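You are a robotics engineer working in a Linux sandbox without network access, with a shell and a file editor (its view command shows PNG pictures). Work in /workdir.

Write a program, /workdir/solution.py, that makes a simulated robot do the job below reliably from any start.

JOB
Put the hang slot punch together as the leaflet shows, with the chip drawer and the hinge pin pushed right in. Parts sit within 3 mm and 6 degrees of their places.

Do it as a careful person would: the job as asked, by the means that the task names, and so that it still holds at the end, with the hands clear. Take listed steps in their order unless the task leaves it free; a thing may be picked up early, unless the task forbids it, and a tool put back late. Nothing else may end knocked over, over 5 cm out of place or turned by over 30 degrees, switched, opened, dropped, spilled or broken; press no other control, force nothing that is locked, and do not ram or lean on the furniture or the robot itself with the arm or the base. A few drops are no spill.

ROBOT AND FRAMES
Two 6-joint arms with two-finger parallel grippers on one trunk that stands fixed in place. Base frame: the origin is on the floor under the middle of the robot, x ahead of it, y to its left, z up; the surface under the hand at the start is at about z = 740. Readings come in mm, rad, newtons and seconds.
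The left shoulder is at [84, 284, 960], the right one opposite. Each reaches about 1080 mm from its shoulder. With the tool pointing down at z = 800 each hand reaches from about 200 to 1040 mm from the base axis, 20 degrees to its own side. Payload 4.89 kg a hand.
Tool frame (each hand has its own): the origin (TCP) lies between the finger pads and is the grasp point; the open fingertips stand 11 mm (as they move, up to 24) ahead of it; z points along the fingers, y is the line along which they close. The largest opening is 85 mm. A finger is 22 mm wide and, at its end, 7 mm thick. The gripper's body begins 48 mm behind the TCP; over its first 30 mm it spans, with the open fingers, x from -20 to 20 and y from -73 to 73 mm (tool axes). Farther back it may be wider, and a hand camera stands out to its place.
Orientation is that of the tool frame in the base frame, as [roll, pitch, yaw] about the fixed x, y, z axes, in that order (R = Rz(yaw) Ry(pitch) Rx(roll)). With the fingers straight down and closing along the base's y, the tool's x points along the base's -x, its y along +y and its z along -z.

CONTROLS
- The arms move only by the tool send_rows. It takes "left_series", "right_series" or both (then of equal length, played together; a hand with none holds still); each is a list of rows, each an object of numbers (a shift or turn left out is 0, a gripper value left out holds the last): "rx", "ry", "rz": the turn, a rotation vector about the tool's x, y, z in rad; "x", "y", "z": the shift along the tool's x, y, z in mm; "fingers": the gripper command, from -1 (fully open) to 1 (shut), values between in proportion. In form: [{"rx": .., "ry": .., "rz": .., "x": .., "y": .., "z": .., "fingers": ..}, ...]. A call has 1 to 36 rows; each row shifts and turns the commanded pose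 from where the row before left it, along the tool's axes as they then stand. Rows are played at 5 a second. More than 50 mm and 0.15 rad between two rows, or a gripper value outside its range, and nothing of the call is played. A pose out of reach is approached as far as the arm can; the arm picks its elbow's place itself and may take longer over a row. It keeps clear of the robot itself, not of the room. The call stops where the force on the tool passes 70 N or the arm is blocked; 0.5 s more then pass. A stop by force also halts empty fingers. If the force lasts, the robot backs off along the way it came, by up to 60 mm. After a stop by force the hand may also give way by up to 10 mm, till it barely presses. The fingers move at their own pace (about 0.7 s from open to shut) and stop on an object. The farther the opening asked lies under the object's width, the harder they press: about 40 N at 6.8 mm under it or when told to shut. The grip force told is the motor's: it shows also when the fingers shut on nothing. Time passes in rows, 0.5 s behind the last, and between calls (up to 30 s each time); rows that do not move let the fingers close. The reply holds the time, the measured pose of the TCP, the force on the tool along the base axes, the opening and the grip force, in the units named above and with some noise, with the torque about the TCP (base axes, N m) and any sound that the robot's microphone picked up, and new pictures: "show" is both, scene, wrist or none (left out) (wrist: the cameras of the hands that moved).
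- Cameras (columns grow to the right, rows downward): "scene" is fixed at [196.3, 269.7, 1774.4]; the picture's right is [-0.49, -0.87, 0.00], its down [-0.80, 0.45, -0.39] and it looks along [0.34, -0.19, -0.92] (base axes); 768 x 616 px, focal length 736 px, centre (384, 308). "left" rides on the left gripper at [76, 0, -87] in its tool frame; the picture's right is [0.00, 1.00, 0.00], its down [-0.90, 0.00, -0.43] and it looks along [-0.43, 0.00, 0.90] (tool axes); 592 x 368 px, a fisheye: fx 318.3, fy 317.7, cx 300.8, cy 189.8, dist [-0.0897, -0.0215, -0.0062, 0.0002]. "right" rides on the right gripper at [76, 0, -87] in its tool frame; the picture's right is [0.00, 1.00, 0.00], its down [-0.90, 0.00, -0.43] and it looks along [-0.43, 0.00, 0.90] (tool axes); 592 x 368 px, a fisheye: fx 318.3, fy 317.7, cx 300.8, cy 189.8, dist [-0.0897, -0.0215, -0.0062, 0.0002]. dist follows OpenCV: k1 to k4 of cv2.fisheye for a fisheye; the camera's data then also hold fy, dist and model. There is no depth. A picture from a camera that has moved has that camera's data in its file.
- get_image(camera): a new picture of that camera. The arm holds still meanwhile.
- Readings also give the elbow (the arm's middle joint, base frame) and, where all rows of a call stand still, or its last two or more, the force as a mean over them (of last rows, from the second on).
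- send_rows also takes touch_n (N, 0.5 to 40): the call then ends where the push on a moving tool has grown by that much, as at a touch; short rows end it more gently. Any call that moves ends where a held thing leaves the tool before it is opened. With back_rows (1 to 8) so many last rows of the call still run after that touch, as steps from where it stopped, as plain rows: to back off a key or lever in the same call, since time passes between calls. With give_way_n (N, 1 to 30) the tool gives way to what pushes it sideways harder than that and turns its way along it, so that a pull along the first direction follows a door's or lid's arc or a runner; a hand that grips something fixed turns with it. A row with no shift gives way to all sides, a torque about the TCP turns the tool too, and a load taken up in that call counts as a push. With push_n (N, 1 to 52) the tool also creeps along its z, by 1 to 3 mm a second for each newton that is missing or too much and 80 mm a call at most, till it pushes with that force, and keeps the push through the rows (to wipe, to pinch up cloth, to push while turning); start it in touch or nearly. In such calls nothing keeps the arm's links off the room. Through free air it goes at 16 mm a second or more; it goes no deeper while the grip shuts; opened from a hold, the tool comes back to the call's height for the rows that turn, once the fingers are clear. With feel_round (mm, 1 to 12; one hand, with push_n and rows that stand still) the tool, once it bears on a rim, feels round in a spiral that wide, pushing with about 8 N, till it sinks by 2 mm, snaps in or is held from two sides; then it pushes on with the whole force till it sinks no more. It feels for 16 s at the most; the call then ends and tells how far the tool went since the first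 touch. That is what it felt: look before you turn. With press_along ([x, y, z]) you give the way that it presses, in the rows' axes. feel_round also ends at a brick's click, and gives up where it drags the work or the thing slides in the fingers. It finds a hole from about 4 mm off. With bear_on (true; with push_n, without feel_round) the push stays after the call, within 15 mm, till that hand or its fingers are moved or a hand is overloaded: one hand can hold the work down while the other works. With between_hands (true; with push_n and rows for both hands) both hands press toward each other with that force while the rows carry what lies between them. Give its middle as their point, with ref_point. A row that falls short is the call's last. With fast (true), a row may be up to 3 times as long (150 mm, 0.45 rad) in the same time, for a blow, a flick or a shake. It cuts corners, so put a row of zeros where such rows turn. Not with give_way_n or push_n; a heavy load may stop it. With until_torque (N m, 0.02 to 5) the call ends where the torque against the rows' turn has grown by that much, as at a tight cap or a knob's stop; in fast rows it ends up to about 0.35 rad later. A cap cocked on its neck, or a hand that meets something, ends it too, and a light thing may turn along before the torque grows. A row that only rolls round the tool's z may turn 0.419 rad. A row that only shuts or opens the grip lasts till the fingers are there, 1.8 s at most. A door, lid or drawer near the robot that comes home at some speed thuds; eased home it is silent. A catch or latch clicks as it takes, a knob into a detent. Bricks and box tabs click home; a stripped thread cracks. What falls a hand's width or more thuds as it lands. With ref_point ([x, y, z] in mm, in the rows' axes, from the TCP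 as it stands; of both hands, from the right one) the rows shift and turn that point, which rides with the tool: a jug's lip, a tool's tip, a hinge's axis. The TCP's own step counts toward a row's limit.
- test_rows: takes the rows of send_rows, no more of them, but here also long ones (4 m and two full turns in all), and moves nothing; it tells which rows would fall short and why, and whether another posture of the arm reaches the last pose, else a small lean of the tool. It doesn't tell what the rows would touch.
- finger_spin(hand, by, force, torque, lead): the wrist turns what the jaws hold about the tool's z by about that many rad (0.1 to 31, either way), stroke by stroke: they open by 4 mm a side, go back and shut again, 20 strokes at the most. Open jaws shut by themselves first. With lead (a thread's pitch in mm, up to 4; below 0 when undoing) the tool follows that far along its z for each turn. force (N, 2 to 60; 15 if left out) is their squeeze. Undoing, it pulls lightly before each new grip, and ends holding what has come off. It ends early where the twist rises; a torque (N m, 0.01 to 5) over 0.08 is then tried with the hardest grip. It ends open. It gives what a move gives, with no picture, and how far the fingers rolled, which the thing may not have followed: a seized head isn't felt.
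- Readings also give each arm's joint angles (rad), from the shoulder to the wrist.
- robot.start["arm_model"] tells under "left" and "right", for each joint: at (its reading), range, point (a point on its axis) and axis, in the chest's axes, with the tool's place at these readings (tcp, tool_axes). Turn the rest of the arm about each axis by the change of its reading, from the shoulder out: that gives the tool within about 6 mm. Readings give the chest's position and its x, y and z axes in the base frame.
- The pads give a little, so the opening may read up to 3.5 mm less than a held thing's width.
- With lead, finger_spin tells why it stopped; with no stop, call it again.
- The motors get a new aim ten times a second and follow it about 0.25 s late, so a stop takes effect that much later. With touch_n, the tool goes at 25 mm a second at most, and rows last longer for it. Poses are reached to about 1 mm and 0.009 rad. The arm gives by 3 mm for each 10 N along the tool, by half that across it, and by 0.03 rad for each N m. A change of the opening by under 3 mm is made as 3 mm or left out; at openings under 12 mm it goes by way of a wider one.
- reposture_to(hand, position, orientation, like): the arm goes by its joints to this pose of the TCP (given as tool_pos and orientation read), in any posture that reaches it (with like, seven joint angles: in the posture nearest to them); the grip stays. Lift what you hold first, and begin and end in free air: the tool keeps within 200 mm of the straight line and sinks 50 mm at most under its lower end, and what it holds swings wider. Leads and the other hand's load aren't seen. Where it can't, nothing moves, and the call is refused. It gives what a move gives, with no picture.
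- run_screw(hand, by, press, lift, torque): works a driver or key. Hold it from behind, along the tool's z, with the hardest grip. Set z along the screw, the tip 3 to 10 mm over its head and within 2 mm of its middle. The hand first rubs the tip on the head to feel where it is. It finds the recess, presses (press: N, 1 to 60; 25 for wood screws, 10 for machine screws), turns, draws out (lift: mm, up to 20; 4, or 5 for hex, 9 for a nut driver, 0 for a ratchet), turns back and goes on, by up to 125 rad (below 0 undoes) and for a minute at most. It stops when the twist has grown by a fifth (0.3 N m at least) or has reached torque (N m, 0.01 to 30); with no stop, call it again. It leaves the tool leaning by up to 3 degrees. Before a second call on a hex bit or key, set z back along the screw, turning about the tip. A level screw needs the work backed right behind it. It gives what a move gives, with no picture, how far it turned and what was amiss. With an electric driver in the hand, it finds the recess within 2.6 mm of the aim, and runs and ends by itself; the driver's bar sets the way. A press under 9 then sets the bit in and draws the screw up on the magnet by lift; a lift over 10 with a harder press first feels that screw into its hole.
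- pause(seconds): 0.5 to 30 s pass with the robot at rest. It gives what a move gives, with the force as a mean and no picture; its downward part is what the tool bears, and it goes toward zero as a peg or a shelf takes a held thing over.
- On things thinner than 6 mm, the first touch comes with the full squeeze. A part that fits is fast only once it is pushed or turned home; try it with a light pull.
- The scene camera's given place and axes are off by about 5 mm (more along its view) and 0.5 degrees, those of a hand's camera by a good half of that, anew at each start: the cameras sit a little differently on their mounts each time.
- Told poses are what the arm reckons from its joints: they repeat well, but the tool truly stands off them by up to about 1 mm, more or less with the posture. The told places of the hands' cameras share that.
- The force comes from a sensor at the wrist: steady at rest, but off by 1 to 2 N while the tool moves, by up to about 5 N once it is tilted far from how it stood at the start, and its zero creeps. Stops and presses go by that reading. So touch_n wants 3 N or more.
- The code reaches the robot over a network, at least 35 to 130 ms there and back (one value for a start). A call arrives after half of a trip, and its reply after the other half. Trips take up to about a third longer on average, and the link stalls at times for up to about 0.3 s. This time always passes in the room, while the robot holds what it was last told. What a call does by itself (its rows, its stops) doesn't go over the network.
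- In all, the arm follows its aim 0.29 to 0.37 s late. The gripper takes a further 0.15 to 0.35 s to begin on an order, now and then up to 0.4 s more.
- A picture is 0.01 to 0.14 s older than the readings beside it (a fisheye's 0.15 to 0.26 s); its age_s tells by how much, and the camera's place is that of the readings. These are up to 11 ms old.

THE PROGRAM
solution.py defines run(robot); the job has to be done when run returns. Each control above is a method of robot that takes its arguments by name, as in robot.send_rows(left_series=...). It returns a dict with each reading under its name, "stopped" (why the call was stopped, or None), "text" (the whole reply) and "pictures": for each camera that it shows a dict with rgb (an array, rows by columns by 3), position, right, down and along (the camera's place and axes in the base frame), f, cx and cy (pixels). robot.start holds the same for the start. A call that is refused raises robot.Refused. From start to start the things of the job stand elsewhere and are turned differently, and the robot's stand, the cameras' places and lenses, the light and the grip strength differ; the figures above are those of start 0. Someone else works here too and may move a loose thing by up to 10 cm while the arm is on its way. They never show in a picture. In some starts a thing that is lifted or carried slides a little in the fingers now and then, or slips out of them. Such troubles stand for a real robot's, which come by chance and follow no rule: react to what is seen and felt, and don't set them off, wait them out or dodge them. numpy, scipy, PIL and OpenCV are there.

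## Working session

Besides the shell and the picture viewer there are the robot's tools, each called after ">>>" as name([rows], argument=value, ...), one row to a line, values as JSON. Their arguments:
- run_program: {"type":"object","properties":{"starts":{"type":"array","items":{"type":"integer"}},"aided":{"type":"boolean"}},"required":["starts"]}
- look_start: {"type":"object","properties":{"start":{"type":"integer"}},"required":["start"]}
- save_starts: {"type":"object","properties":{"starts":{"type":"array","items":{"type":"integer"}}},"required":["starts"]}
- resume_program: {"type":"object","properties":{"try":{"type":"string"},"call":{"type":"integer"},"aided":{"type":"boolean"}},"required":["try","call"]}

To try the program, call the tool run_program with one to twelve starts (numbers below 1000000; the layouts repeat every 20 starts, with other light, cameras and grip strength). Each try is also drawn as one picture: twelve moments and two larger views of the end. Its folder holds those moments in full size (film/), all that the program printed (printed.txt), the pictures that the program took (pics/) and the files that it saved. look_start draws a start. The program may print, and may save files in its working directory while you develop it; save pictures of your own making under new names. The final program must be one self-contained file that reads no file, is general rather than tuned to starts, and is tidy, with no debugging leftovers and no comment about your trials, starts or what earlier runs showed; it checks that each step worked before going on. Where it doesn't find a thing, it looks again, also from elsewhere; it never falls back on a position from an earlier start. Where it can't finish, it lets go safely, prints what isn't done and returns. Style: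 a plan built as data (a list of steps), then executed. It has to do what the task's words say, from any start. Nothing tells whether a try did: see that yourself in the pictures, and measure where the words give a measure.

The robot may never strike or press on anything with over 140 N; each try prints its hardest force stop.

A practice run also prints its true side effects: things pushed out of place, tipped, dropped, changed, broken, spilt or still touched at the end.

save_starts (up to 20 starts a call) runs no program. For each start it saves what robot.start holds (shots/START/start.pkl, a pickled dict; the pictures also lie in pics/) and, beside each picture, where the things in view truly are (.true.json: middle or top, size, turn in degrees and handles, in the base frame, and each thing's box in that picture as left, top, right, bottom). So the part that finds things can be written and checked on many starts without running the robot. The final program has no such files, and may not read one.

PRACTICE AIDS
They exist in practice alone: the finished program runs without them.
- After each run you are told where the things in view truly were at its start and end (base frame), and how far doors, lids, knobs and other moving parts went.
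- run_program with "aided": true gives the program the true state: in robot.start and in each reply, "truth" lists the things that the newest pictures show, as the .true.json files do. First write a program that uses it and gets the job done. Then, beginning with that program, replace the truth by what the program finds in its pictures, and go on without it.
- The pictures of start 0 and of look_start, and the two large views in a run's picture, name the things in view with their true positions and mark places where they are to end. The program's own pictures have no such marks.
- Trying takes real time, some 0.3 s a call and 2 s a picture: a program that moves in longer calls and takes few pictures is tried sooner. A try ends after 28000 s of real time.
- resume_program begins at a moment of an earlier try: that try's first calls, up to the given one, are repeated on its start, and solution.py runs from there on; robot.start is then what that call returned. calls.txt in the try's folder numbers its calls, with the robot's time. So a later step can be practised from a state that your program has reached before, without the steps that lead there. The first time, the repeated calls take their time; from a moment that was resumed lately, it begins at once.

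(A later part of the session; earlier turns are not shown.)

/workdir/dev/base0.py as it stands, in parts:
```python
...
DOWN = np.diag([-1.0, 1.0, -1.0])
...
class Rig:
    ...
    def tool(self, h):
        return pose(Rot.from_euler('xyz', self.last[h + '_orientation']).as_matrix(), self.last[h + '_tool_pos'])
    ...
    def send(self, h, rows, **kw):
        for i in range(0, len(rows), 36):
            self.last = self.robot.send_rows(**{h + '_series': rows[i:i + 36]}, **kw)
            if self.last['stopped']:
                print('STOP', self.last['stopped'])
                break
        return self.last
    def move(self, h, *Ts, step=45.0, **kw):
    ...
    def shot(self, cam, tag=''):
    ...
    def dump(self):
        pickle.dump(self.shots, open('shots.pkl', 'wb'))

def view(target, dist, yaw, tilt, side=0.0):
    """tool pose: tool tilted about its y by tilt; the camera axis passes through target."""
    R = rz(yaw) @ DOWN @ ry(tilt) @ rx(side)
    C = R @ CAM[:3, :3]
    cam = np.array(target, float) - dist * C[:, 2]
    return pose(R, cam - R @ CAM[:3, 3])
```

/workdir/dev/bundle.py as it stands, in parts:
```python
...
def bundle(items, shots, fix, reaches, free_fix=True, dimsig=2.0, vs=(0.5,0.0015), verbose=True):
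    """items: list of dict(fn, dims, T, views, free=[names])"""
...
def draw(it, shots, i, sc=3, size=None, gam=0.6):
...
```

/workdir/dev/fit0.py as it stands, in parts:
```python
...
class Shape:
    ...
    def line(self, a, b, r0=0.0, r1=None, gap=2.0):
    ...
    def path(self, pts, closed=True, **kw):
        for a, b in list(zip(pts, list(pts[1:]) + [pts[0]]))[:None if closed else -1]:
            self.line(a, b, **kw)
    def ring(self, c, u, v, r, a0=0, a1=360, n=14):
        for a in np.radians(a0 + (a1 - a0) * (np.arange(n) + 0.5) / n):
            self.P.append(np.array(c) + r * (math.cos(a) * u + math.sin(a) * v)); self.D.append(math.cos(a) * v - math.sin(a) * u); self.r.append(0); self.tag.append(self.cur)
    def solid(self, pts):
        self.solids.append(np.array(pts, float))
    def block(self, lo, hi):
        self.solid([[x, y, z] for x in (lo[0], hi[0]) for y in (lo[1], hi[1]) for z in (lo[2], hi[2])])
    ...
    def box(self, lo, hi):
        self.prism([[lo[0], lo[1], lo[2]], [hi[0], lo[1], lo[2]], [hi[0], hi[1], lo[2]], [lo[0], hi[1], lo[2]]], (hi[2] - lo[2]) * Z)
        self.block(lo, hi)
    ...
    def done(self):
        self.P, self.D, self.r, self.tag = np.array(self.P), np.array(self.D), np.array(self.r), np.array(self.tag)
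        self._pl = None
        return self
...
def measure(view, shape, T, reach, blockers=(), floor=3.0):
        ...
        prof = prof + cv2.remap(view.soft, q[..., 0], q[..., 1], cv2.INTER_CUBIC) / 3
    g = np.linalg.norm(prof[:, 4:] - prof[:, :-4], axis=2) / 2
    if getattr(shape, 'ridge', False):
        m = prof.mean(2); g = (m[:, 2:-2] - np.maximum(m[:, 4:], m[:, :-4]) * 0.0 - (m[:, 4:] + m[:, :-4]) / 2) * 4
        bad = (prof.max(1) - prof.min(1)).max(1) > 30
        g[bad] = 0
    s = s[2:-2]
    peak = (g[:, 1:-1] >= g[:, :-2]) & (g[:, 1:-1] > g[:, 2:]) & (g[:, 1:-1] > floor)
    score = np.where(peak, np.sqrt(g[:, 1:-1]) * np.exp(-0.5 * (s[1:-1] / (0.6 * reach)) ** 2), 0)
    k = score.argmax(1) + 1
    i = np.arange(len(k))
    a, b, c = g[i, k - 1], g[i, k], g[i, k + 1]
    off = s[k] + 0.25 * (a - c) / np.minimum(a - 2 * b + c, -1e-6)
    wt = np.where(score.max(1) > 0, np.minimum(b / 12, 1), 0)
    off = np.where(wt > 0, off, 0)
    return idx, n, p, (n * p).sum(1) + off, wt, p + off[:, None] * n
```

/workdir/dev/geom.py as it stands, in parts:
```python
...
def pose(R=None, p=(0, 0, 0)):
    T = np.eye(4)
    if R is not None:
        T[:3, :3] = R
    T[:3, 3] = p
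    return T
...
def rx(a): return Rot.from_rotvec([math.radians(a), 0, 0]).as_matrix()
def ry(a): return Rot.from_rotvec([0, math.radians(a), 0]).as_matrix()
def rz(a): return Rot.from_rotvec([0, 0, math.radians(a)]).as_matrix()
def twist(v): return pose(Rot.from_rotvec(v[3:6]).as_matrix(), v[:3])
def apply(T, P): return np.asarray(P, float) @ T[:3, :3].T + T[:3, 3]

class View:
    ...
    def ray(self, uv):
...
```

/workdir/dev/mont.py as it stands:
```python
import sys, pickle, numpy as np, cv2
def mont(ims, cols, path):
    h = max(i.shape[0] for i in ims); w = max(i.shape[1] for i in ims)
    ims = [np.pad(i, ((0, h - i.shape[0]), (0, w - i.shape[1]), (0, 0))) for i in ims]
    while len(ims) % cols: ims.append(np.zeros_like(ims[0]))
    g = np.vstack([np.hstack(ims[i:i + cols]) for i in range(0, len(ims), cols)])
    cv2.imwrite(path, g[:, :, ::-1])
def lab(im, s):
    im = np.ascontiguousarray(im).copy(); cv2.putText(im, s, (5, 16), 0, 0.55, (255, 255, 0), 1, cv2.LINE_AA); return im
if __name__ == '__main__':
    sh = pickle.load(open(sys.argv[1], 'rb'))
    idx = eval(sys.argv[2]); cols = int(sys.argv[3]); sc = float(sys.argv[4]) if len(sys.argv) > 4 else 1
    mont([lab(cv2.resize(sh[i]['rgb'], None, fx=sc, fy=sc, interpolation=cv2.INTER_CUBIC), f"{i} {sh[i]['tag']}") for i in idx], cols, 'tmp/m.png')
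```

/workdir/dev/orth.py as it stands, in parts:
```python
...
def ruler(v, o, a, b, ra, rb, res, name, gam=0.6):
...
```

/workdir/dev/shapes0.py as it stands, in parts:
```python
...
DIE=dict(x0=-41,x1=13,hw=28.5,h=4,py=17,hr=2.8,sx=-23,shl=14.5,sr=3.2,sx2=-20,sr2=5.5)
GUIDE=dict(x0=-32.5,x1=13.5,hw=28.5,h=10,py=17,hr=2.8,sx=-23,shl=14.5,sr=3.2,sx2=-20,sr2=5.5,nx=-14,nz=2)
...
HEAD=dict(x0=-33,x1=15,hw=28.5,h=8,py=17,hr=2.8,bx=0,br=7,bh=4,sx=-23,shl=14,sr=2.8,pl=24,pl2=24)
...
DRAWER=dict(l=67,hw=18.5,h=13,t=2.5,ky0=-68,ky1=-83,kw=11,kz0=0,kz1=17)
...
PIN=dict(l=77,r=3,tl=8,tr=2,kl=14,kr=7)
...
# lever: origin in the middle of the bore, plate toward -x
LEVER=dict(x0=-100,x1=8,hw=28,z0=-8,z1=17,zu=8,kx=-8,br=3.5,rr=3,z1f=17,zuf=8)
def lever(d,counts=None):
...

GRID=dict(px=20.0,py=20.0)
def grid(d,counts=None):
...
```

```bash
cd /workdir; sed -i 's/np.sqrt(g\[:, 1:-1\])/np.sqrt(np.abs(g[:, 1:-1]))/' dev/fit0.py
cat > dev/m3.py <<'EOF'
from bundle import *
sh = pickle.load(open('runs/002_start0/shots.pkl','rb'))
fix,bd,dv=pickle.load(open('tmp/m2.pkl','rb'))
def place(c,yaw,off,R=np.eye(3)):
    Rm=rz(yaw)@R
    return pose(Rm,np.array(c)-Rm@np.array(off))
import copy
items=[
 dict(fn=plate,dims=dict(DIE),T=place([444,254,756],0,[-14,0,2]),views=[16,17,18]),
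 dict(fn=plate,dims=dict(GUIDE),T=place([558,254,757],0,[-9.5,0,5]),views=[19,20,21]),
 dict(fn=drawer,dims=dict(DRAWER),T=place([408,-100,754.5],179,[0,-41.5,8.5]),views=[7,8,9]),
 dict(fn=pin,dims=dict(PIN),T=place([408.5,-216,751],10,[0,31.5,0],rx(-3)),views=[10,11,12]),
 dict(fn=head,dims=dict(HEAD),T=place([551,519,748],103,[-9,0,-6],ry(33)),views=[25,26,27]),
 dict(fn=lever,dims=dict(LEVER),T=place([652,-14,753],199,[-46,0,4.5],ry(-8)),views=[13,14,0,2,3,5,6]),
]
ims=[]
for it in items:
    fr=list(it['dims']); it['free']=[]
    bundle([it],sh,fix,[12,10,8,6,5],free_fix=False,verbose=False)
    it['free']=fr
    bundle([it],sh,fix,[8,6,5,4,4,3],free_fix=False,verbose=False,dimsig=3)
    bundle([it],sh,fix,[3,3,2,2,2],free_fix=False,dimsig=3,vs=(.3,.0006))
    ims+=[draw(it,sh,i,size=(480,330)) for i in it['views'][:3]]
mont(ims,3,'tmp/m.png')
pickle.dump([(it['dims'],it['T']) for it in items],open('tmp/m3.pkl','wb'))
EOF
time python3 dev/m3.py | grep -v '^left\|^right'
```

```text
med res [0.23 0.16 0.17]
plate [457.1  254.21 753.59] [ 0.03 -0.07 -0.1 ]
    x0=-39.92(0.13), x1=13.97(0.09), hw=28.51(0.08), h=3.68(0.07), py=17.02(0.08), hr=2.50(0.05), sx=-22.88(0.10), shl=13.69(0.10), sr=2.97(0.06), sx2=-20.21(0.52), sr2=5.11(0.43)
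med res [0.12 0.11 0.1 ]
plate [567.31 254.23 751.36] [ 0.03 -0.26 -0.04]
    x0=-32.16(0.11), x1=13.99(0.08), hw=28.68(0.08), h=9.90(0.13), py=17.11(0.07), hr=2.52(0.04), sx=-23.03(0.10), shl=13.80(0.09), sr=3.04(0.05), sx2=-20.34(0.42), sr2=5.25(0.33), nx=-14.13(0.19), nz=1.92(0.15)
med res [0.23 0.2  0.17]
drawer [ 406.65 -140.78  746.94] [ 9.0000e-02 -2.6000e-01  1.7892e+02]
    l=67.77(0.19), hw=18.54(0.05), h=11.12(0.11), t=2.89(0.03), ky0=-68.09(0.20), ky1=-83.19(0.23), kw=10.88(0.06), kz0=0.38(0.27), kz1=15.71(0.16)
med res [0.39 0.43 0.33]
pin [ 413.86 -245.35  753.51] [-2.51 -0.06  9.83]
    l=75.79(0.28), r=2.21(0.03), tl=8.00(3.00), tr=1.67(0.10), kl=14.00(0.12), kr=6.60(0.04)
med res [0.28 0.27 0.26]
head [549.07 529.57 746.96] [ -0.33  33.48 103.13]
    x0=-33.76(1.18), x1=15.03(1.18), hw=28.63(0.09), h=7.74(0.07), py=17.44(0.49), hr=2.74(1.14), bx=-2.38(1.23), br=6.54(0.30), bh=3.73(0.10), sx=-25.58(1.18), shl=14.08(0.08), sr=2.78(0.16), pl=24.21(0.17), pl2=24.13(0.16)
med res [0.37 0.35 0.2  0.25 0.58 0.3  0.34]
lever [608.78 -28.54 750.78] [ 8.0000e-02 -1.0310e+01 -1.6083e+02]
    x0=-95.30(0.37), x1=9.14(0.30), hw=27.66(0.05), z0=-3.27(0.21), z1=19.80(0.22), zu=9.31(0.23), kx=-6.61(0.32), br=3.77(0.16), rr=4.27(0.46), z1f=22.69(0.42), zuf=13.31(0.46)
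real	0m11.228s
user	0m8.754s
sys	0m0.237s
```

View /workdir/tmp/m.png

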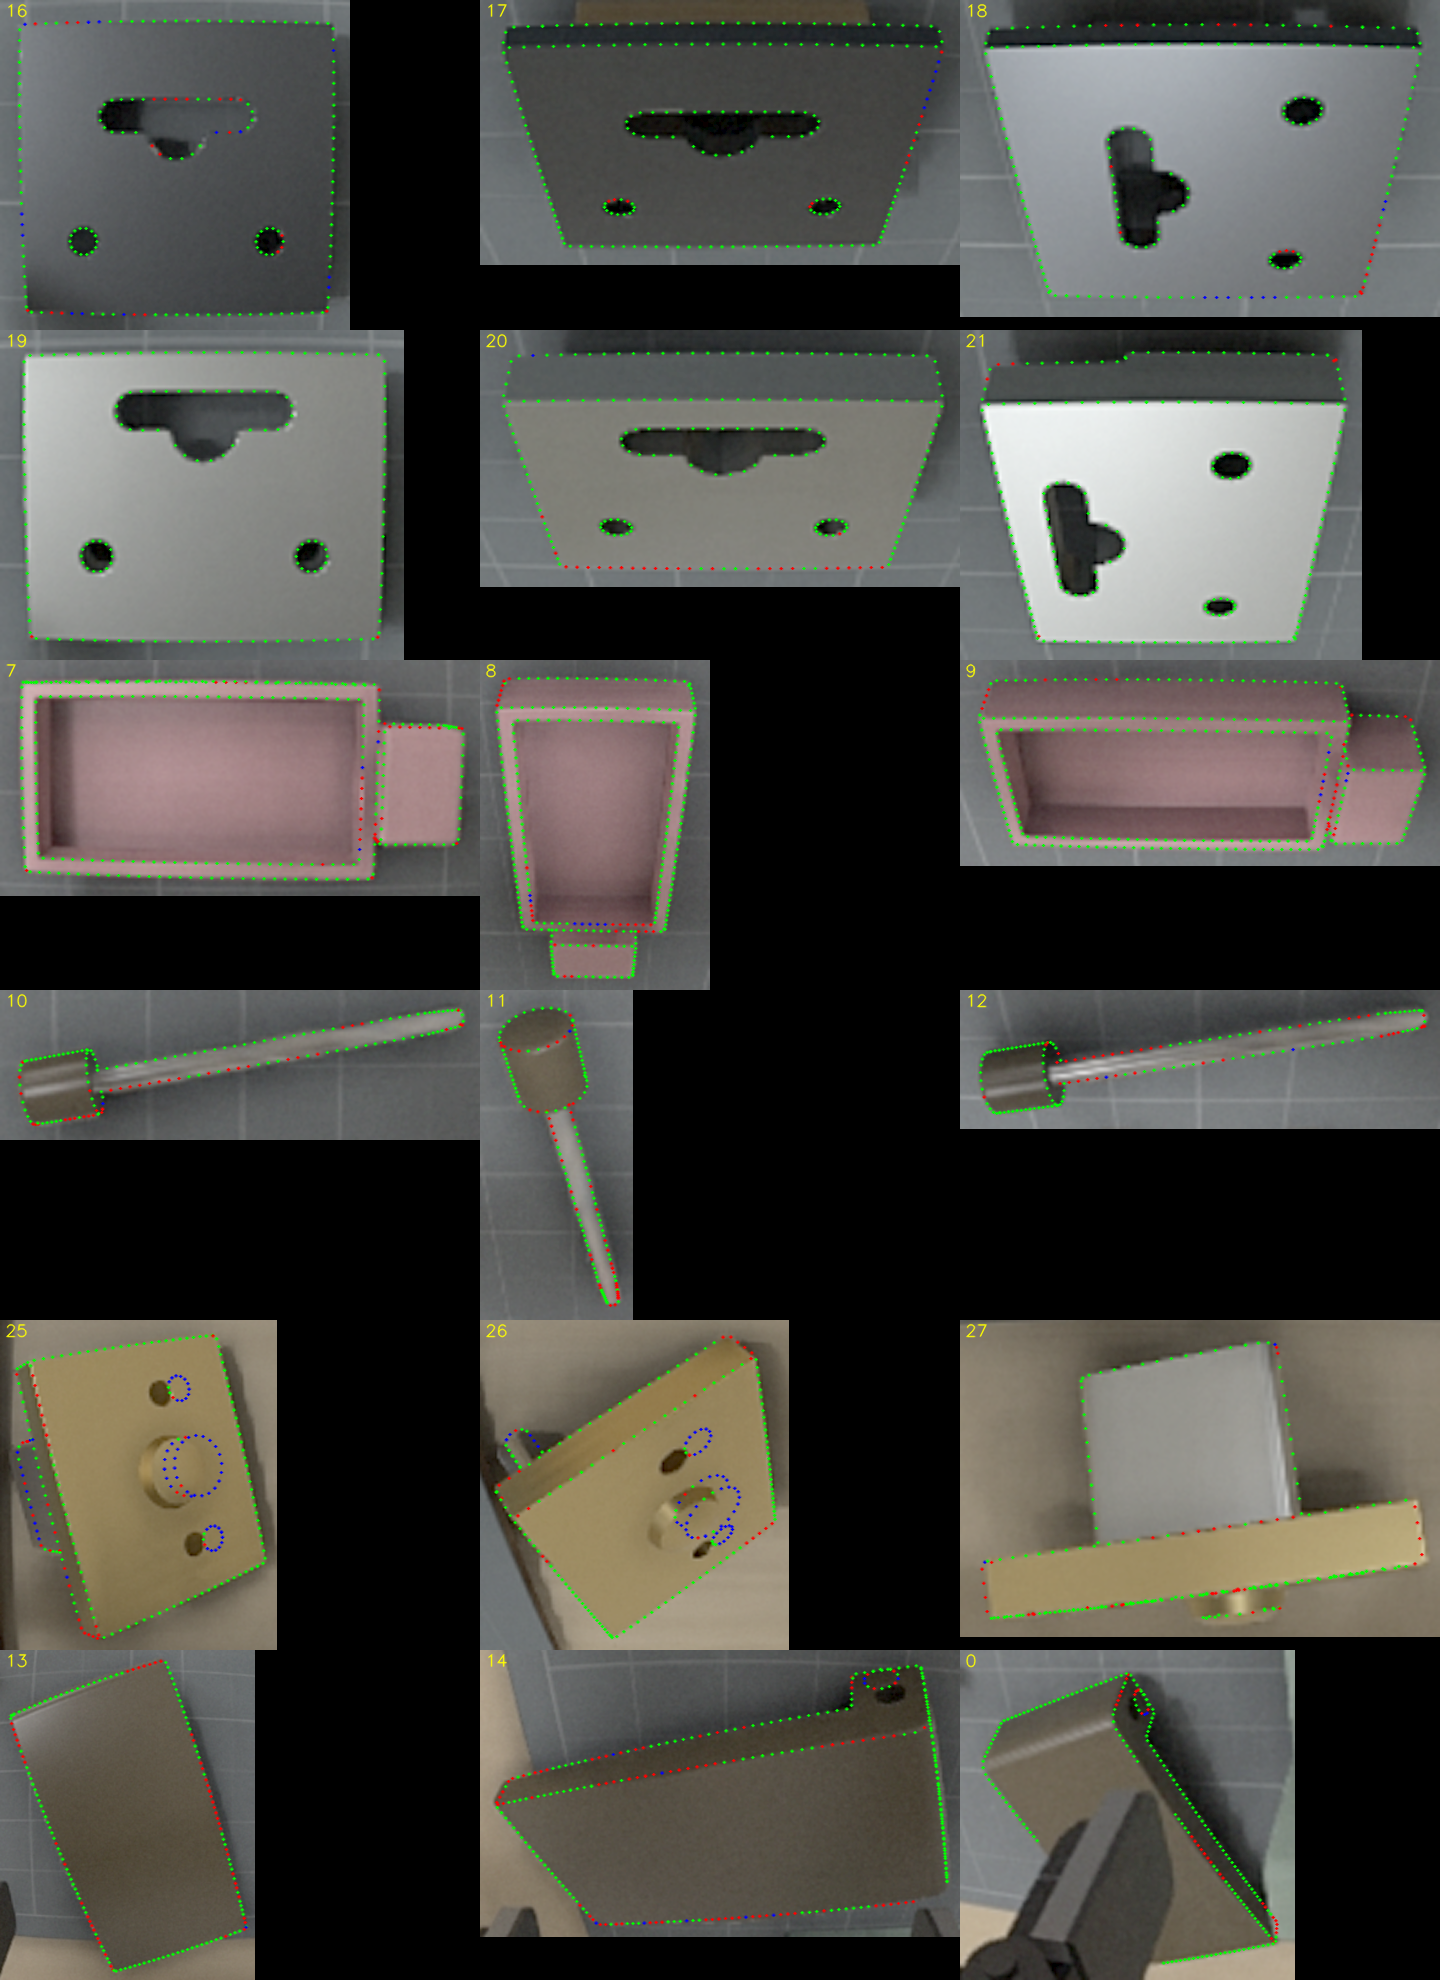

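```bash
cd /workdir; cat > dev/m4.py <<'EOF'
from bundle import *
sh = pickle.load(open('runs/002_start0/shots.pkl','rb'))
fix,bd,dv=pickle.load(open('tmp/m2.pkl','rb'))
d,T=pickle.load(open('tmp/m3.pkl','rb'))[4]
d.update(x0=-29,x1=19.5,py=17,hr=2.6,bx=0,br=7.5,sx=-22,bh=3.5)
it=dict(fn=head,dims=d,T=T@pose(None,[-4.6,0,0]),views=[25,26,27])
bundle([it],sh,fix,[6,5,4,4,3],free_fix=False,verbose=False,dimsig=3)
bundle([it],sh,fix,[3,3,2,2,2],free_fix=False,dimsig=3,vs=(.3,.0006))
EOF
python3 dev/m4.py | tail -2
cat dev/base0.py > solution.py; cat >> solution.py <<'EOF'

def run(robot):
    g = Rig(robot)
    tr = {}
    for t in robot.start['truth']:
        tr.setdefault(t['name'], []).append(t)
    b = np.array(tr['slot punch body'][0]['centre'])
    try:
        h = 'right'
        g.move('left', pose(DOWN, [500, 480, 1050]))
        def go(T, tag):
            A = g.tool(h); U = A.copy(); U[2, 3] = max(A[2, 3], 880); V = T.copy(); V[2, 3] = max(T[2, 3], 880)
            g.move(h, U, V, T)
            g.last = g.robot.pause(seconds=0.5)
            g.shot(h, tag)
        c = np.array(tr['slot punch lever'][0]['centre'])
        go(view(c, 170, 0, 20), 'top')
        go(view(c, 170, 90, 20), 'top')
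        go(view(c, 140, 83, -40), 'side')
        go(view(c + [-40, 0, 0], 125, 83, -42), 'side')
        go(view(c, 150, 45, -35), 'side')
        go(view(c, 150, 0, -25), 'side')
        go(view(c, 150, -60, -20), 'side')
        go(view(c, 150, -90, -20), 'side')
        P = [440, -250]
        go(pose(DOWN, P + [800]), 'free')
        def st(tag):
            r = g.last
            print(tag, r['t'], r['right_tool_pos'], r['right_orientation'], r['right_wrist_force'], r['right_grip_width'], r['right_grip_force'], r['stopped'])
        st('0')
        for i in range(3):
            g.last = robot.pause(seconds=0.5); st('pause')
        for d in (0.2, 0.2, 0.2, 0.2, -0.3, -0.3, -0.3, 1.0, -1.0):
            g.send(h, [dict(x=d, y=d)]); st(f'step {d}')
        for d in (0.002, 0.002, 0.002, -0.002, -0.002):
            g.send(h, [dict(rz=d, ry=d)]); st(f'turn {d}')
        g.send(h, [dict(), dict(), dict()]); st('still')
        for f in (-1, -0.5, 0, 0.5, 0.8, 1):
            g.send(h, [dict(fingers=f)]); st(f'fingers {f}')
            g.shot(h, f'fingers {f}')
            g.send(h, [dict(z=15)]); st('down')
            g.send(h, [dict(z=2)] * 16, touch_n=4); st('touch')
            if f == -1: print(g.last['text'])
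            g.last = robot.pause(seconds=0.5); st('pause')
            g.move(h, pose(DOWN, P + [800])); st('up')
        T = pose(rz(90) @ DOWN, [b[0] - 48, b[1] - 60, 774])
        U = T.copy(); U[2, 3] = 850
        g.move(h, U, T); st('beside')
        for i in range(4):
            g.send(h, [dict(x=-1)] * (20 if i == 0 else 3), touch_n=8); st('push')
        g.move(h, T, U)
    finally:
        g.dump()
EOF
```

```text
head [549.83 525.16 750.07] [ -0.28  33.39 103.13]
    x0=-28.24(0.11), x1=20.36(0.11), hw=28.60(0.08), h=7.74(0.06), py=17.05(0.09), hr=2.70(0.05), bx=-0.79(0.15), br=6.76(0.10), bh=3.54(0.10), sx=-22.81(0.13), shl=13.77(0.07), sr=2.86(0.09), pl=23.33(0.16), pl2=23.34(0.14)
```

>>> run_program(starts=[13], aided=true)

```text
start 13: the program ran to its end; ended at 116 s after 88 calls; force stops 0; side effects: none; picture: runs/003_start13/film.png
truly, at the start (base frame, mm): chip drawer middle [584.0, -304.0, 754.0], turned -6.0 degrees; die plate middle [444.0, 154.0, 756.0], turned -90.0 degrees; guide block middle [558.0, 154.0, 757.0], turned -90.0 degrees; return spring middle [650.0, 261.0, 754.0], turned -63.0 degrees; return spring middle [447.0, 213.0, 754.0], turned -101.0 degrees; punch head middle [544.0, 342.0, 754.0], turned -123.0 degrees; slot punch lever middle [412.0, -64.0, 753.0], turned 83.0 degrees; hinge pin middle [426.0, -421.0, 749.0], turned 169.0 degrees; punch leaflet middle [823.0, -100.0, 873.0], turned -90.0 degrees; slot punch body middle [574.0, -16.0, 781.0], turned -90.0 degrees; grey work mat middle [532.0, -16.0, 755.0], turned -90.0 degrees
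truly, at the end (base frame, mm): chip drawer middle [584.0, -304.0, 754.0], turned -6.0 degrees; die plate middle [444.0, 154.0, 756.0], turned -90.0 degrees; guide block middle [558.0, 154.0, 757.0], turned -90.0 degrees; return spring middle [650.0, 261.0, 754.0], turned -63.0 degrees; return spring middle [447.0, 213.0, 754.0], turned -101.0 degrees; punch head middle [544.0, 342.0, 754.0], turned -123.0 degrees; slot punch lever middle [412.0, -64.0, 753.0], turned 83.0 degrees; hinge pin middle [426.0, -421.0, 749.0], turned 169.0 degrees; grey work mat middle [532.0, -16.0, 755.0], turned -90.0 degrees; slot punch body middle [576.0, -5.0, 781.0], turned -99.0 degrees; punch leaflet middle [823.0, -100.0, 873.0], turned -90.0 degrees
, as far along as the tool got
pause 86.6 [440.4, -249.9, 770.2] [-3.138, 0.0, 3.141] [-0.1, 0.3, 1.0] 21.1 0.0 None
move right [ 440. -250.  800.] err [0.2 0.  0.1] [0.0036 0.     0.0006]
up 87.6 [439.8, -250.0, 799.9] [-3.138, 0.0, 3.141] [-0.3, 0.1, 0.7] 21.1 0.1 None
fingers 0.8 89.0 [439.8, -250.0, 800.0] [-3.138, 0.0, 3.14] [-0.3, 0.3, 0.6] 8.9 0.0 None
down 90.1 [439.9, -249.8, 785.0] [-3.138, 0.0, 3.14] [0.0, 0.6, 0.7] 8.9 0.1 None
STOP stopped in row 10 (right hand): the force on the tool changed by as much as was asked; the commanded pose now lies on the row's line, as far along as the tool got
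touch 92.7 [440.0, -250.1, 770.2] [-3.138, 0.0, 3.14] [0.0, 0.0, 1.0] 8.9 0.0 stopped in row 10 (right hand): the force on the tool changed by as much as was asked; the commanded pose now lies on the row's line, as far along as the tool got
pause 93.8 [440.1, -250.1, 770.3] [-3.138, 0.0, 3.14] [0.4, -0.1, 1.0] 8.9 0.2 None
move right [ 440. -250.  800.] err [0.6 0.2 0.2] [-0.0056 -0.003   0.0016]
up 94.8 [439.4, -249.8, 799.8] [3.136, 0.003, 3.14] [0.0, 0.3, -0.1] 8.9 0.0 None
fingers 1 96.2 [439.4, -249.8, 799.9] [3.136, 0.001, 3.14] [-0.1, 0.3, -0.1] 0.0 20.0 None
down 97.3 [439.8, -250.0, 784.9] [3.136, 0.001, 3.14] [0.0, -0.6, 0.0] 0.0 20.0 None
STOP stopped in row 10 (right hand): the force on the tool changed by as much as was asked; the commanded pose now lies on the row's line, as far along as the tool got
touch 99.9 [439.6, -250.0, 769.8] [3.136, 0.001, 3.14] [0.4, 0.1, 1.0] 0.0 20.2 stopped in row 10 (right hand): the force on the tool changed by as much as was asked; the commanded pose now lies on the row's line, as far along as the tool got
pause 101.0 [439.6, -250.0, 769.9] [3.136, 0.001, 3.14] [0.3, 0.1, 0.7] 0.0 20.4 None
move right [ 440. -250.  800.] err [-0.3  0.7  0.1] [0.0036 0.     0.0016]
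up 102.0 [440.3, -249.3, 799.9] [-3.138, 0.0, 3.14] [0.2, 0.1, 0.2] 0.0 20.2 None
move right [526. -76. 774.] err [0.3 0.5 0.2] [-0.0016 -0.002   0.0002]
beside 105.6 [525.5, -76.3, 773.8] [3.14, 0.002, -1.571] [0.4, 0.5, 0.7] 0.0 20.2 None
push 110.4 [525.0, -56.2, 774.2] [-3.142, 0.0, -1.571] [0.8, -1.4, 0.6] 0.0 20.3 None
push 111.7 [525.1, -53.2, 773.7] [-3.142, 0.0, -1.571] [0.6, -1.5, 0.5] 0.0 20.3 None
push 113.1 [525.3, -50.8, 774.0] [3.14, 0.0, -1.571] [-0.4, -2.1, 1.0] 0.0 19.8 None
push 114.5 [525.3, -47.3, 774.2] [3.14, 0.0, -1.571] [-1.9, -2.4, 0.4] 0.0 20.2 None
move right [526. -76. 850.] err [ 0.2 -0.1  0.4] [-0.0004 -0.002   0.0002]
```

```bash
cd /workdir; grep -v '^move\|^left\|^STOP\|^chest\|^down\|^up' runs/003_start13/printed.txt | sed 's/stopped in row.*/TOUCH/' | head -60 | cut -c1-130
python3 - <<'EOF'
s=open('dev/shapes0.py').read()
a=s.index("LEVER=dict(")
b=s.index("GRID=dict")
s=s[:a]+'''LEVER=dict(x0=-99,x1=8,hw=28,z0=-8,z1=15,zu=5,kx=-8,br=3.4,rr=4,z1f=15,zuf=5,zm=15,zum=5)
def lever(d,counts=None):
    s=Shape(counts); g=type('D',(),d)
    def arc(xa,za,xb,zb,zm):
        return [(xa+(xb-xa)*t, za+(zb-za)*t+4*t*(1-t)*(zm-(za+zb)/2)) for t in np.linspace(0,1,7)]
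    top=arc(g.x1-g.rr,g.z1,g.x0,g.z1f,g.zm); und=arc(g.x0,g.zuf,g.kx,g.zu,g.zum)
    for k in (-1,1):
        y=k*g.hw
        s.path([[x,y,z] for x,z in top+und]+[[g.kx,y,g.z0],[g.x1,y,g.z0],[g.x1,y,g.z1-g.rr]],closed=False)
        s.ring([g.x1-g.rr,y,g.z1-g.rr],X,Z,g.rr,0,90,3)
        s.ring([0,y,0],X,Z,g.br)
    for x,z in ((g.x0,g.z1f),(g.x0,g.zuf),(g.kx,g.z0),(g.x1,g.z0)): s.line([x,-g.hw,z],[x,g.hw,z])
    s.line([g.x1-g.rr,-g.hw,g.z1-g.rr],[g.x1-g.rr,g.hw,g.z1-g.rr],g.rr)
    s.solid([[x,k*g.hw,z] for k in (-1,1) for x,z in top+und+[(g.x1,g.zu),(g.x1,g.z1-g.rr),(g.x1-.3*g.rr,g.z1-.3*g.rr)]])
    s.block([g.kx,-g.hw,g.z0],[g.x1,g.hw,g.zu+1])
    return s.done()
'''+s[b:]
open('dev/shapes0.py','w').write(s)
EOF
cat > dev/m5.py <<'EOF'
from bundle import *
from orth import ruler
sh = pickle.load(open('runs/003_start13/shots.pkl','rb'))
fix={'right':np.zeros(6)}
g=dict(fn=grid,dims=dict(GRID),T=pose(None,[531.6,-15.7,746]),views=list(range(9)),free=[],sig=[1,1,.5,.003,.003,.003])
bundle([g],sh,fix,[8,8,6,5,4,3,3,2])
R=rz(173)@ry(-8); T=pose(R,np.array([412,-64,753])-R@[-46,0,4.5])
ims=[ruler(View(sh[i],twist(fix['right'])),apply(T,[0,28,0]),R[:,0],R[:,2],(-110,20),(-18,28),0.1,'lever',0.5) for i in (2,3)]
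mont(ims,1,'tmp/m.png')
pickle.dump((fix,T),open('tmp/m5.pkl','wb'))
EOF
python3 dev/m5.py
```

```text
0 40.4 [440.2, -248.9, 800.2] [3.138, 0.0, -3.14] [-0.5, -0.2, 0.7] 85.1 0.1 None
pause 41.7 [440.2, -248.9, 800.2] [3.138, 0.0, -3.14] [-0.6, 0.1, 0.9] 85.1 0.1 None
pause 42.8 [440.2, -248.9, 800.2] [3.138, 0.0, -3.14] [-0.5, -0.3, 0.8] 85.1 0.0 None
pause 43.9 [440.2, -248.9, 800.2] [3.138, 0.0, -3.14] [-0.5, -0.1, 0.9] 85.1 0.0 None
step 0.2 44.9 [440.2, -248.9, 800.2] [3.138, 0.0, -3.14] [-0.5, -0.1, 1.0] 85.1 0.1 None
step 0.2 45.9 [440.2, -248.9, 800.2] [3.138, 0.0, -3.14] [-0.7, -0.1, 1.0] 85.1 0.1 None
step 0.2 46.9 [440.2, -248.9, 800.2] [3.138, 0.0, -3.14] [-0.9, -0.1, 0.7] 85.1 0.2 None
step 0.2 47.8 [440.2, -248.9, 800.2] [3.138, 0.0, -3.14] [-0.7, -0.2, 0.8] 85.1 0.0 None
step -0.3 48.8 [440.2, -248.9, 800.2] [3.138, 0.0, -3.14] [-0.6, -0.3, 1.1] 85.1 0.0 None
step -0.3 49.8 [440.2, -248.9, 800.2] [3.138, 0.0, -3.14] [-0.4, -0.1, 1.0] 85.1 0.0 None
step -0.3 50.8 [440.2, -248.9, 800.2] [3.138, 0.0, -3.14] [-0.6, -0.1, 0.7] 85.1 0.1 None
step 1.0 51.8 [439.1, -249.0, 800.0] [3.138, 0.0, -3.14] [-0.7, -0.1, 0.5] 85.1 0.1 None
step -1.0 52.7 [440.8, -249.2, 800.1] [3.138, 0.0, -3.14] [-0.5, 0.0, 0.2] 85.1 0.1 None
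turn 0.002 53.7 [440.9, -249.2, 800.1] [3.138, 0.0, -3.14] [-0.5, -0.2, 0.2] 85.1 0.0 None
turn 0.002 54.7 [440.9, -249.2, 800.1] [3.138, 0.0, -3.14] [-0.7, -0.2, 0.2] 85.1 0.2 None
turn 0.002 55.7 [440.9, -249.2, 800.1] [3.138, 0.0, 3.134] [-0.4, 0.0, 1.0] 85.1 0.0 None
turn -0.002 56.7 [440.9, -249.2, 800.1] [3.138, 0.0, 3.134] [-0.6, 0.2, 0.7] 85.1 0.0 None
turn -0.002 57.6 [440.9, -249.2, 800.1] [3.138, 0.0, 3.134] [-0.7, 0.0, 0.8] 85.1 0.0 None
still 59.0 [440.9, -249.2, 800.1] [3.138, 0.0, 3.134] [-0.6, 0.0, 0.6] 85.1 0.1 None
fingers -1 60.0 [440.9, -249.2, 800.1] [3.138, 0.0, 3.134] [-0.3, 0.4, 0.7] 85.1 0.1 None
touch 63.9 [440.2, -249.5, 768.4] [3.138, 0.0, 3.134] [0.1, 0.0, 1.3] 85.1 0.3 TOUCH
t: 63.9
right_tool_pos: [440.2, -249.5, 768.4]
right_orientation: [3.138, 0.0, 3.134]
right_wrist_force: [0.1, 0.0, 1.3]
right_moment: [-0.01, 0.01, 0.02]
right_grip_width: 85.1
right_grip_force: 0.3
right_joint angles: [0.093, 0.305, 0.0, 2.398, 2.704, 1.567, 0.099]
right_elbow: [186.1, -401.0, 1365.0]
right joints allow a turn about the tool's z of: [2.967, -3.142]
stops so far: 1
TOUCH
pause 65.0 [440.2, -249.5, 768.6] [3.138, 0.0, 3.134] [0.1, 0.0, 1.5] 85.1 0.0 None
fingers -0.5 67.6 [439.7, -249.8, 800.2] [-3.138, -0.002, -3.133] [-0.1, 0.4, 0.7] 64.4 0.1 None
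touch 70.8 [440.1, -249.6, 775.2] [-3.137, -0.002, -3.133] [0.1, 0.0, 1.6] 64.4 0.0 TOUCH
pause 72.0 [440.1, -249.6, 775.3] [-3.138, -0.002, -3.133] [-0.1, 0.0, 1.4] 64.4 0.6 None
fingers 0 74.4 [439.9, -250.7, 800.1] [3.136, 0.002, -3.141] [0.2, -0.2, -0.6] 42.2 0.1 None
touch 78.3 [440.0, -250.7, 768.2] [3.138, 0.0, -3.141] [0.6, -0.4, 0.6] 42.2 0.0 TOUCH
pause 79.4 [440.0, -250.7, 768.2] [3.136, 0.002, -3.141] [0.1, -0.3, 0.3] 42.2 0.0 None
fingers 0.5 81.8 [439.7, -249.5, 800.2] [-3.138, 0.0, 3.141] [-0.2, 0.1, 0.5] 21.1 0.0 None
touch 85.5 [440.3, -249.8, 770.1] [-3.138, -0.002, 3.141] [0.2, 0.3, 0.9] 21.1 0.3 TOUCH
pause 86.6 [440.4, -249.9, 770.2] [-3.138, 0.0, 3.141] [-0.1, 0.3, 1.0] 21.1 0.0 None
fingers 0.8 89.0 [439.8, -250.0, 800.0] [-3.138, 0.0, 3.14] [-0.3, 0.3, 0.6] 8.9 0.0 None
touch 92.7 [440.0, -250.1, 770.2] [-3.138, 0.0, 3.14] [0.0, 0.0, 1.0] 8.9 0.0 TOUCH
pause 93.8 [440.1, -250.1, 770.3] [-3.138, 0.0, 3.14] [0.4, -0.1, 1.0] 8.9 0.2 None
fingers 1 96.2 [439.4, -249.8, 799.9] [3.136, 0.001, 3.14] [-0.1, 0.3, -0.1] 0.0 20.0 None
touch 99.9 [439.6, -250.0, 769.8] [3.136, 0.001, 3.14] [0.4, 0.1, 1.0] 0.0 20.2 TOUCH
pause 101.0 [439.6, -250.0, 769.9] [3.136, 0.001, 3.14] [0.3, 0.1, 0.7] 0.0 20.4 None
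beside 105.6 [525.5, -76.3, 773.8] [3.14, 0.002, -1.571] [0.4, 0.5, 0.7] 0.0 20.2 None
push 110.4 [525.0, -56.2, 774.2] [-3.142, 0.0, -1.571] [0.8, -1.4, 0.6] 0.0 20.3 None
push 111.7 [525.1, -53.2, 773.7] [-3.142, 0.0, -1.571] [0.6, -1.5, 0.5] 0.0 20.3 None
push 113.1 [525.3, -50.8, 774.0] [3.14, 0.0, -1.571] [-0.4, -2.1, 1.0] 0.0 19.8 None
push 114.5 [525.3, -47.3, 774.2] [3.14, 0.0, -1.571] [-1.9, -2.4, 0.4] 0.0 20.2 None
med res [0.2  0.24 0.58 0.67 0.37 0.3  0.36 0.3  0.29]
right [ 0.01 -0.23  0.52] [ 0.03  0.13 -0.16] sd [0.23 0.29 0.3 ]
grid [531.76 -15.28 746.15] [ 0.04 -0.02 -0.04]
    
```

View /workdir/tmp/m.png

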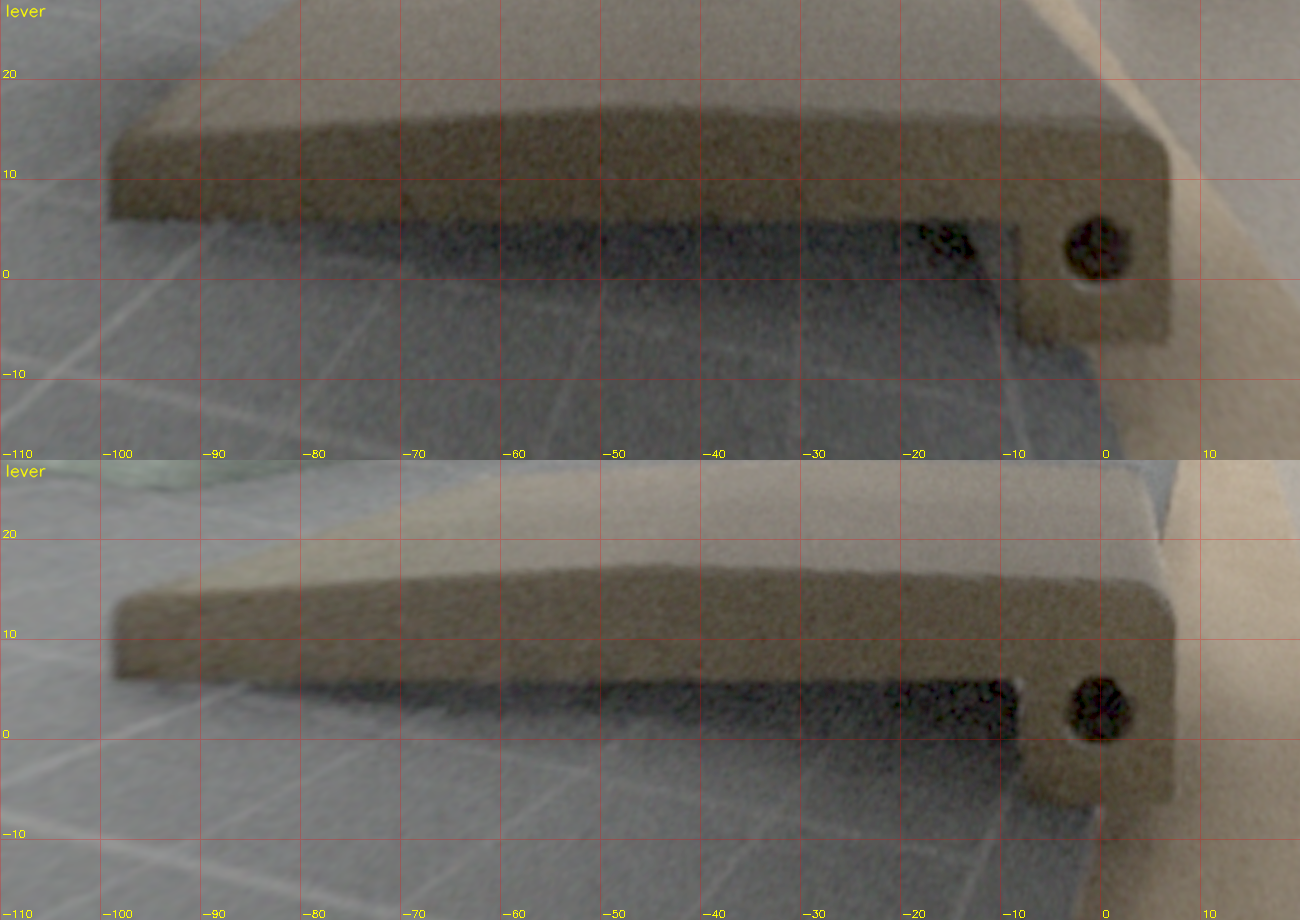

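```bash
cd /workdir; python3 - <<'EOF'
s=open('dev/shapes0.py').read()
s=s.replace("LEVER=dict(x0=-99,x1=8,hw=28,z0=-8,z1=15,zu=5,kx=-8,br=3.4,rr=4,z1f=15,zuf=5,zm=15,zum=5)","LEVER=dict(x0=-99,x1=7.5,hw=28,z0=-9.5,z1=13,zu=3,kx=-8,br=3.4,rr=4,z1f=11.5,zuf=3,zm=14.3,xm=-46)")
s=s.replace("top=arc(g.x1-g.rr,g.z1,g.x0,g.z1f,g.zm); und=arc(g.x0,g.zuf,g.kx,g.zu,g.zum)","top=[(g.x1-g.rr,g.z1),(g.xm,g.zm),(g.x0,g.z1f)]; und=[(g.x0,g.zuf),(g.kx,g.zu)]")
s+='''
def boxes(d,counts=None):
    s=Shape(counts); g=type('D',(),d)
    s.box([g.x0,g.y0,0],[g.x1,g.y1,g.h]); s.box([g.x0+g.dx,g.y0+g.dy,0],[g.x1+g.dx,g.y1+g.dy,g.h2])
    return s.done()
'''
open('dev/shapes0.py','w').write(s)
EOF
cat > dev/m6.py <<'EOF'
from bundle import *
from orth import ruler
sh = pickle.load(open('runs/003_start13/shots.pkl','rb'))
fix,T=pickle.load(open('tmp/m5.pkl','rb'))
g=dict(fn=grid,dims=dict(GRID),T=pose(None,[531.6,-15.5,746]),views=list(range(9)),free=[],sig=[1,1,.5,.003,.003,.003])
it=dict(fn=lever,dims=dict(LEVER),T=T@pose(None,[0,0,3]),views=list(range(8)))
bundle([g,it],sh,fix,[4,3,3,2,2,2])
sh = pickle.load(open('runs/002_start0/shots.pkl','rb'))
fix,bd,dv=pickle.load(open('tmp/m2.pkl','rb'))
M=np.array([531.5,84.4,746])
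def tri(obs):
    A=np.zeros((3,3)); b=np.zeros(3)
    for i,uv in obs:
        v=View(sh[i],twist(fix[sh[i]['cam']])); d=v.ray(uv); Q=np.eye(3)-np.outer(d,d); A+=Q; b+=Q@v.T[:3,3]
    return np.linalg.solve(A,b)-M
V=lambda i: View(sh[i],twist(fix[sh[i]['cam']]))
ims=[ruler(V(2),M+14*Z,X,Y,(-40,80),(-230,-140),0.25,'lever rest z14'),ruler(V(13),M+14*Z,X,Y,(-40,80),(-230,-140),0.25,'lever rest z14'),ruler(V(7),M+14*Z,X,Y,(-40,80),(-230,-140),0.25,'lever rest z14'),
ruler(V(10),M+12*Z,X,Y,(-140,-20),(-330,-240),0.25,'pin rest z12'),ruler(V(11),M+12*Z,X,Y,(-140,-20),(-330,-240),0.25,'pin rest z12'),
ruler(V(22),M+25*Z,X,Y,(-110,10),(240,330),0.25,'head rest z25'),ruler(V(24),M+25*Z,X,Y,(-110,10),(240,330),0.25,'head rest z25'),
ruler(V(17),M+[-107,0,0],Y,Z,(110,230),(-20,70),0.25,'die rail'),
ruler(V(24),np.array([511,394,746]),X,Z,(-20,20),(-7,23),0.0833,'spring')]
mont(ims,3,'tmp/m.png')
EOF
python3 dev/m6.py
```

```text
med res [0.19 0.25 0.59 0.67 0.38 0.3  0.35 0.31 0.29 0.39 0.3  0.42 0.27 0.33
 0.4  0.42 0.42]
right [-0.04 -0.19  0.49] [ 0.03  0.13 -0.18] sd [0.22 0.29 0.3 ]
grid [531.74 -15.27 746.19] [ 0.03 -0.03 -0.02]
    
lever [366.86 -57.48 757.1 ] [ 2.0000e-02 -7.9200e+00  1.7265e+02]
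    x0=-99.08(0.12), x1=7.59(0.08), hw=27.67(0.03), z0=-9.58(0.10), z1=13.09(0.09), zu=3.01(0.09), kx=-7.84(0.10), br=3.26(0.05), rr=4.31(0.18), z1f=11.55(0.39), zuf=3.14(0.39), zm=14.81(0.20), xm=-46.69(0.77)
```

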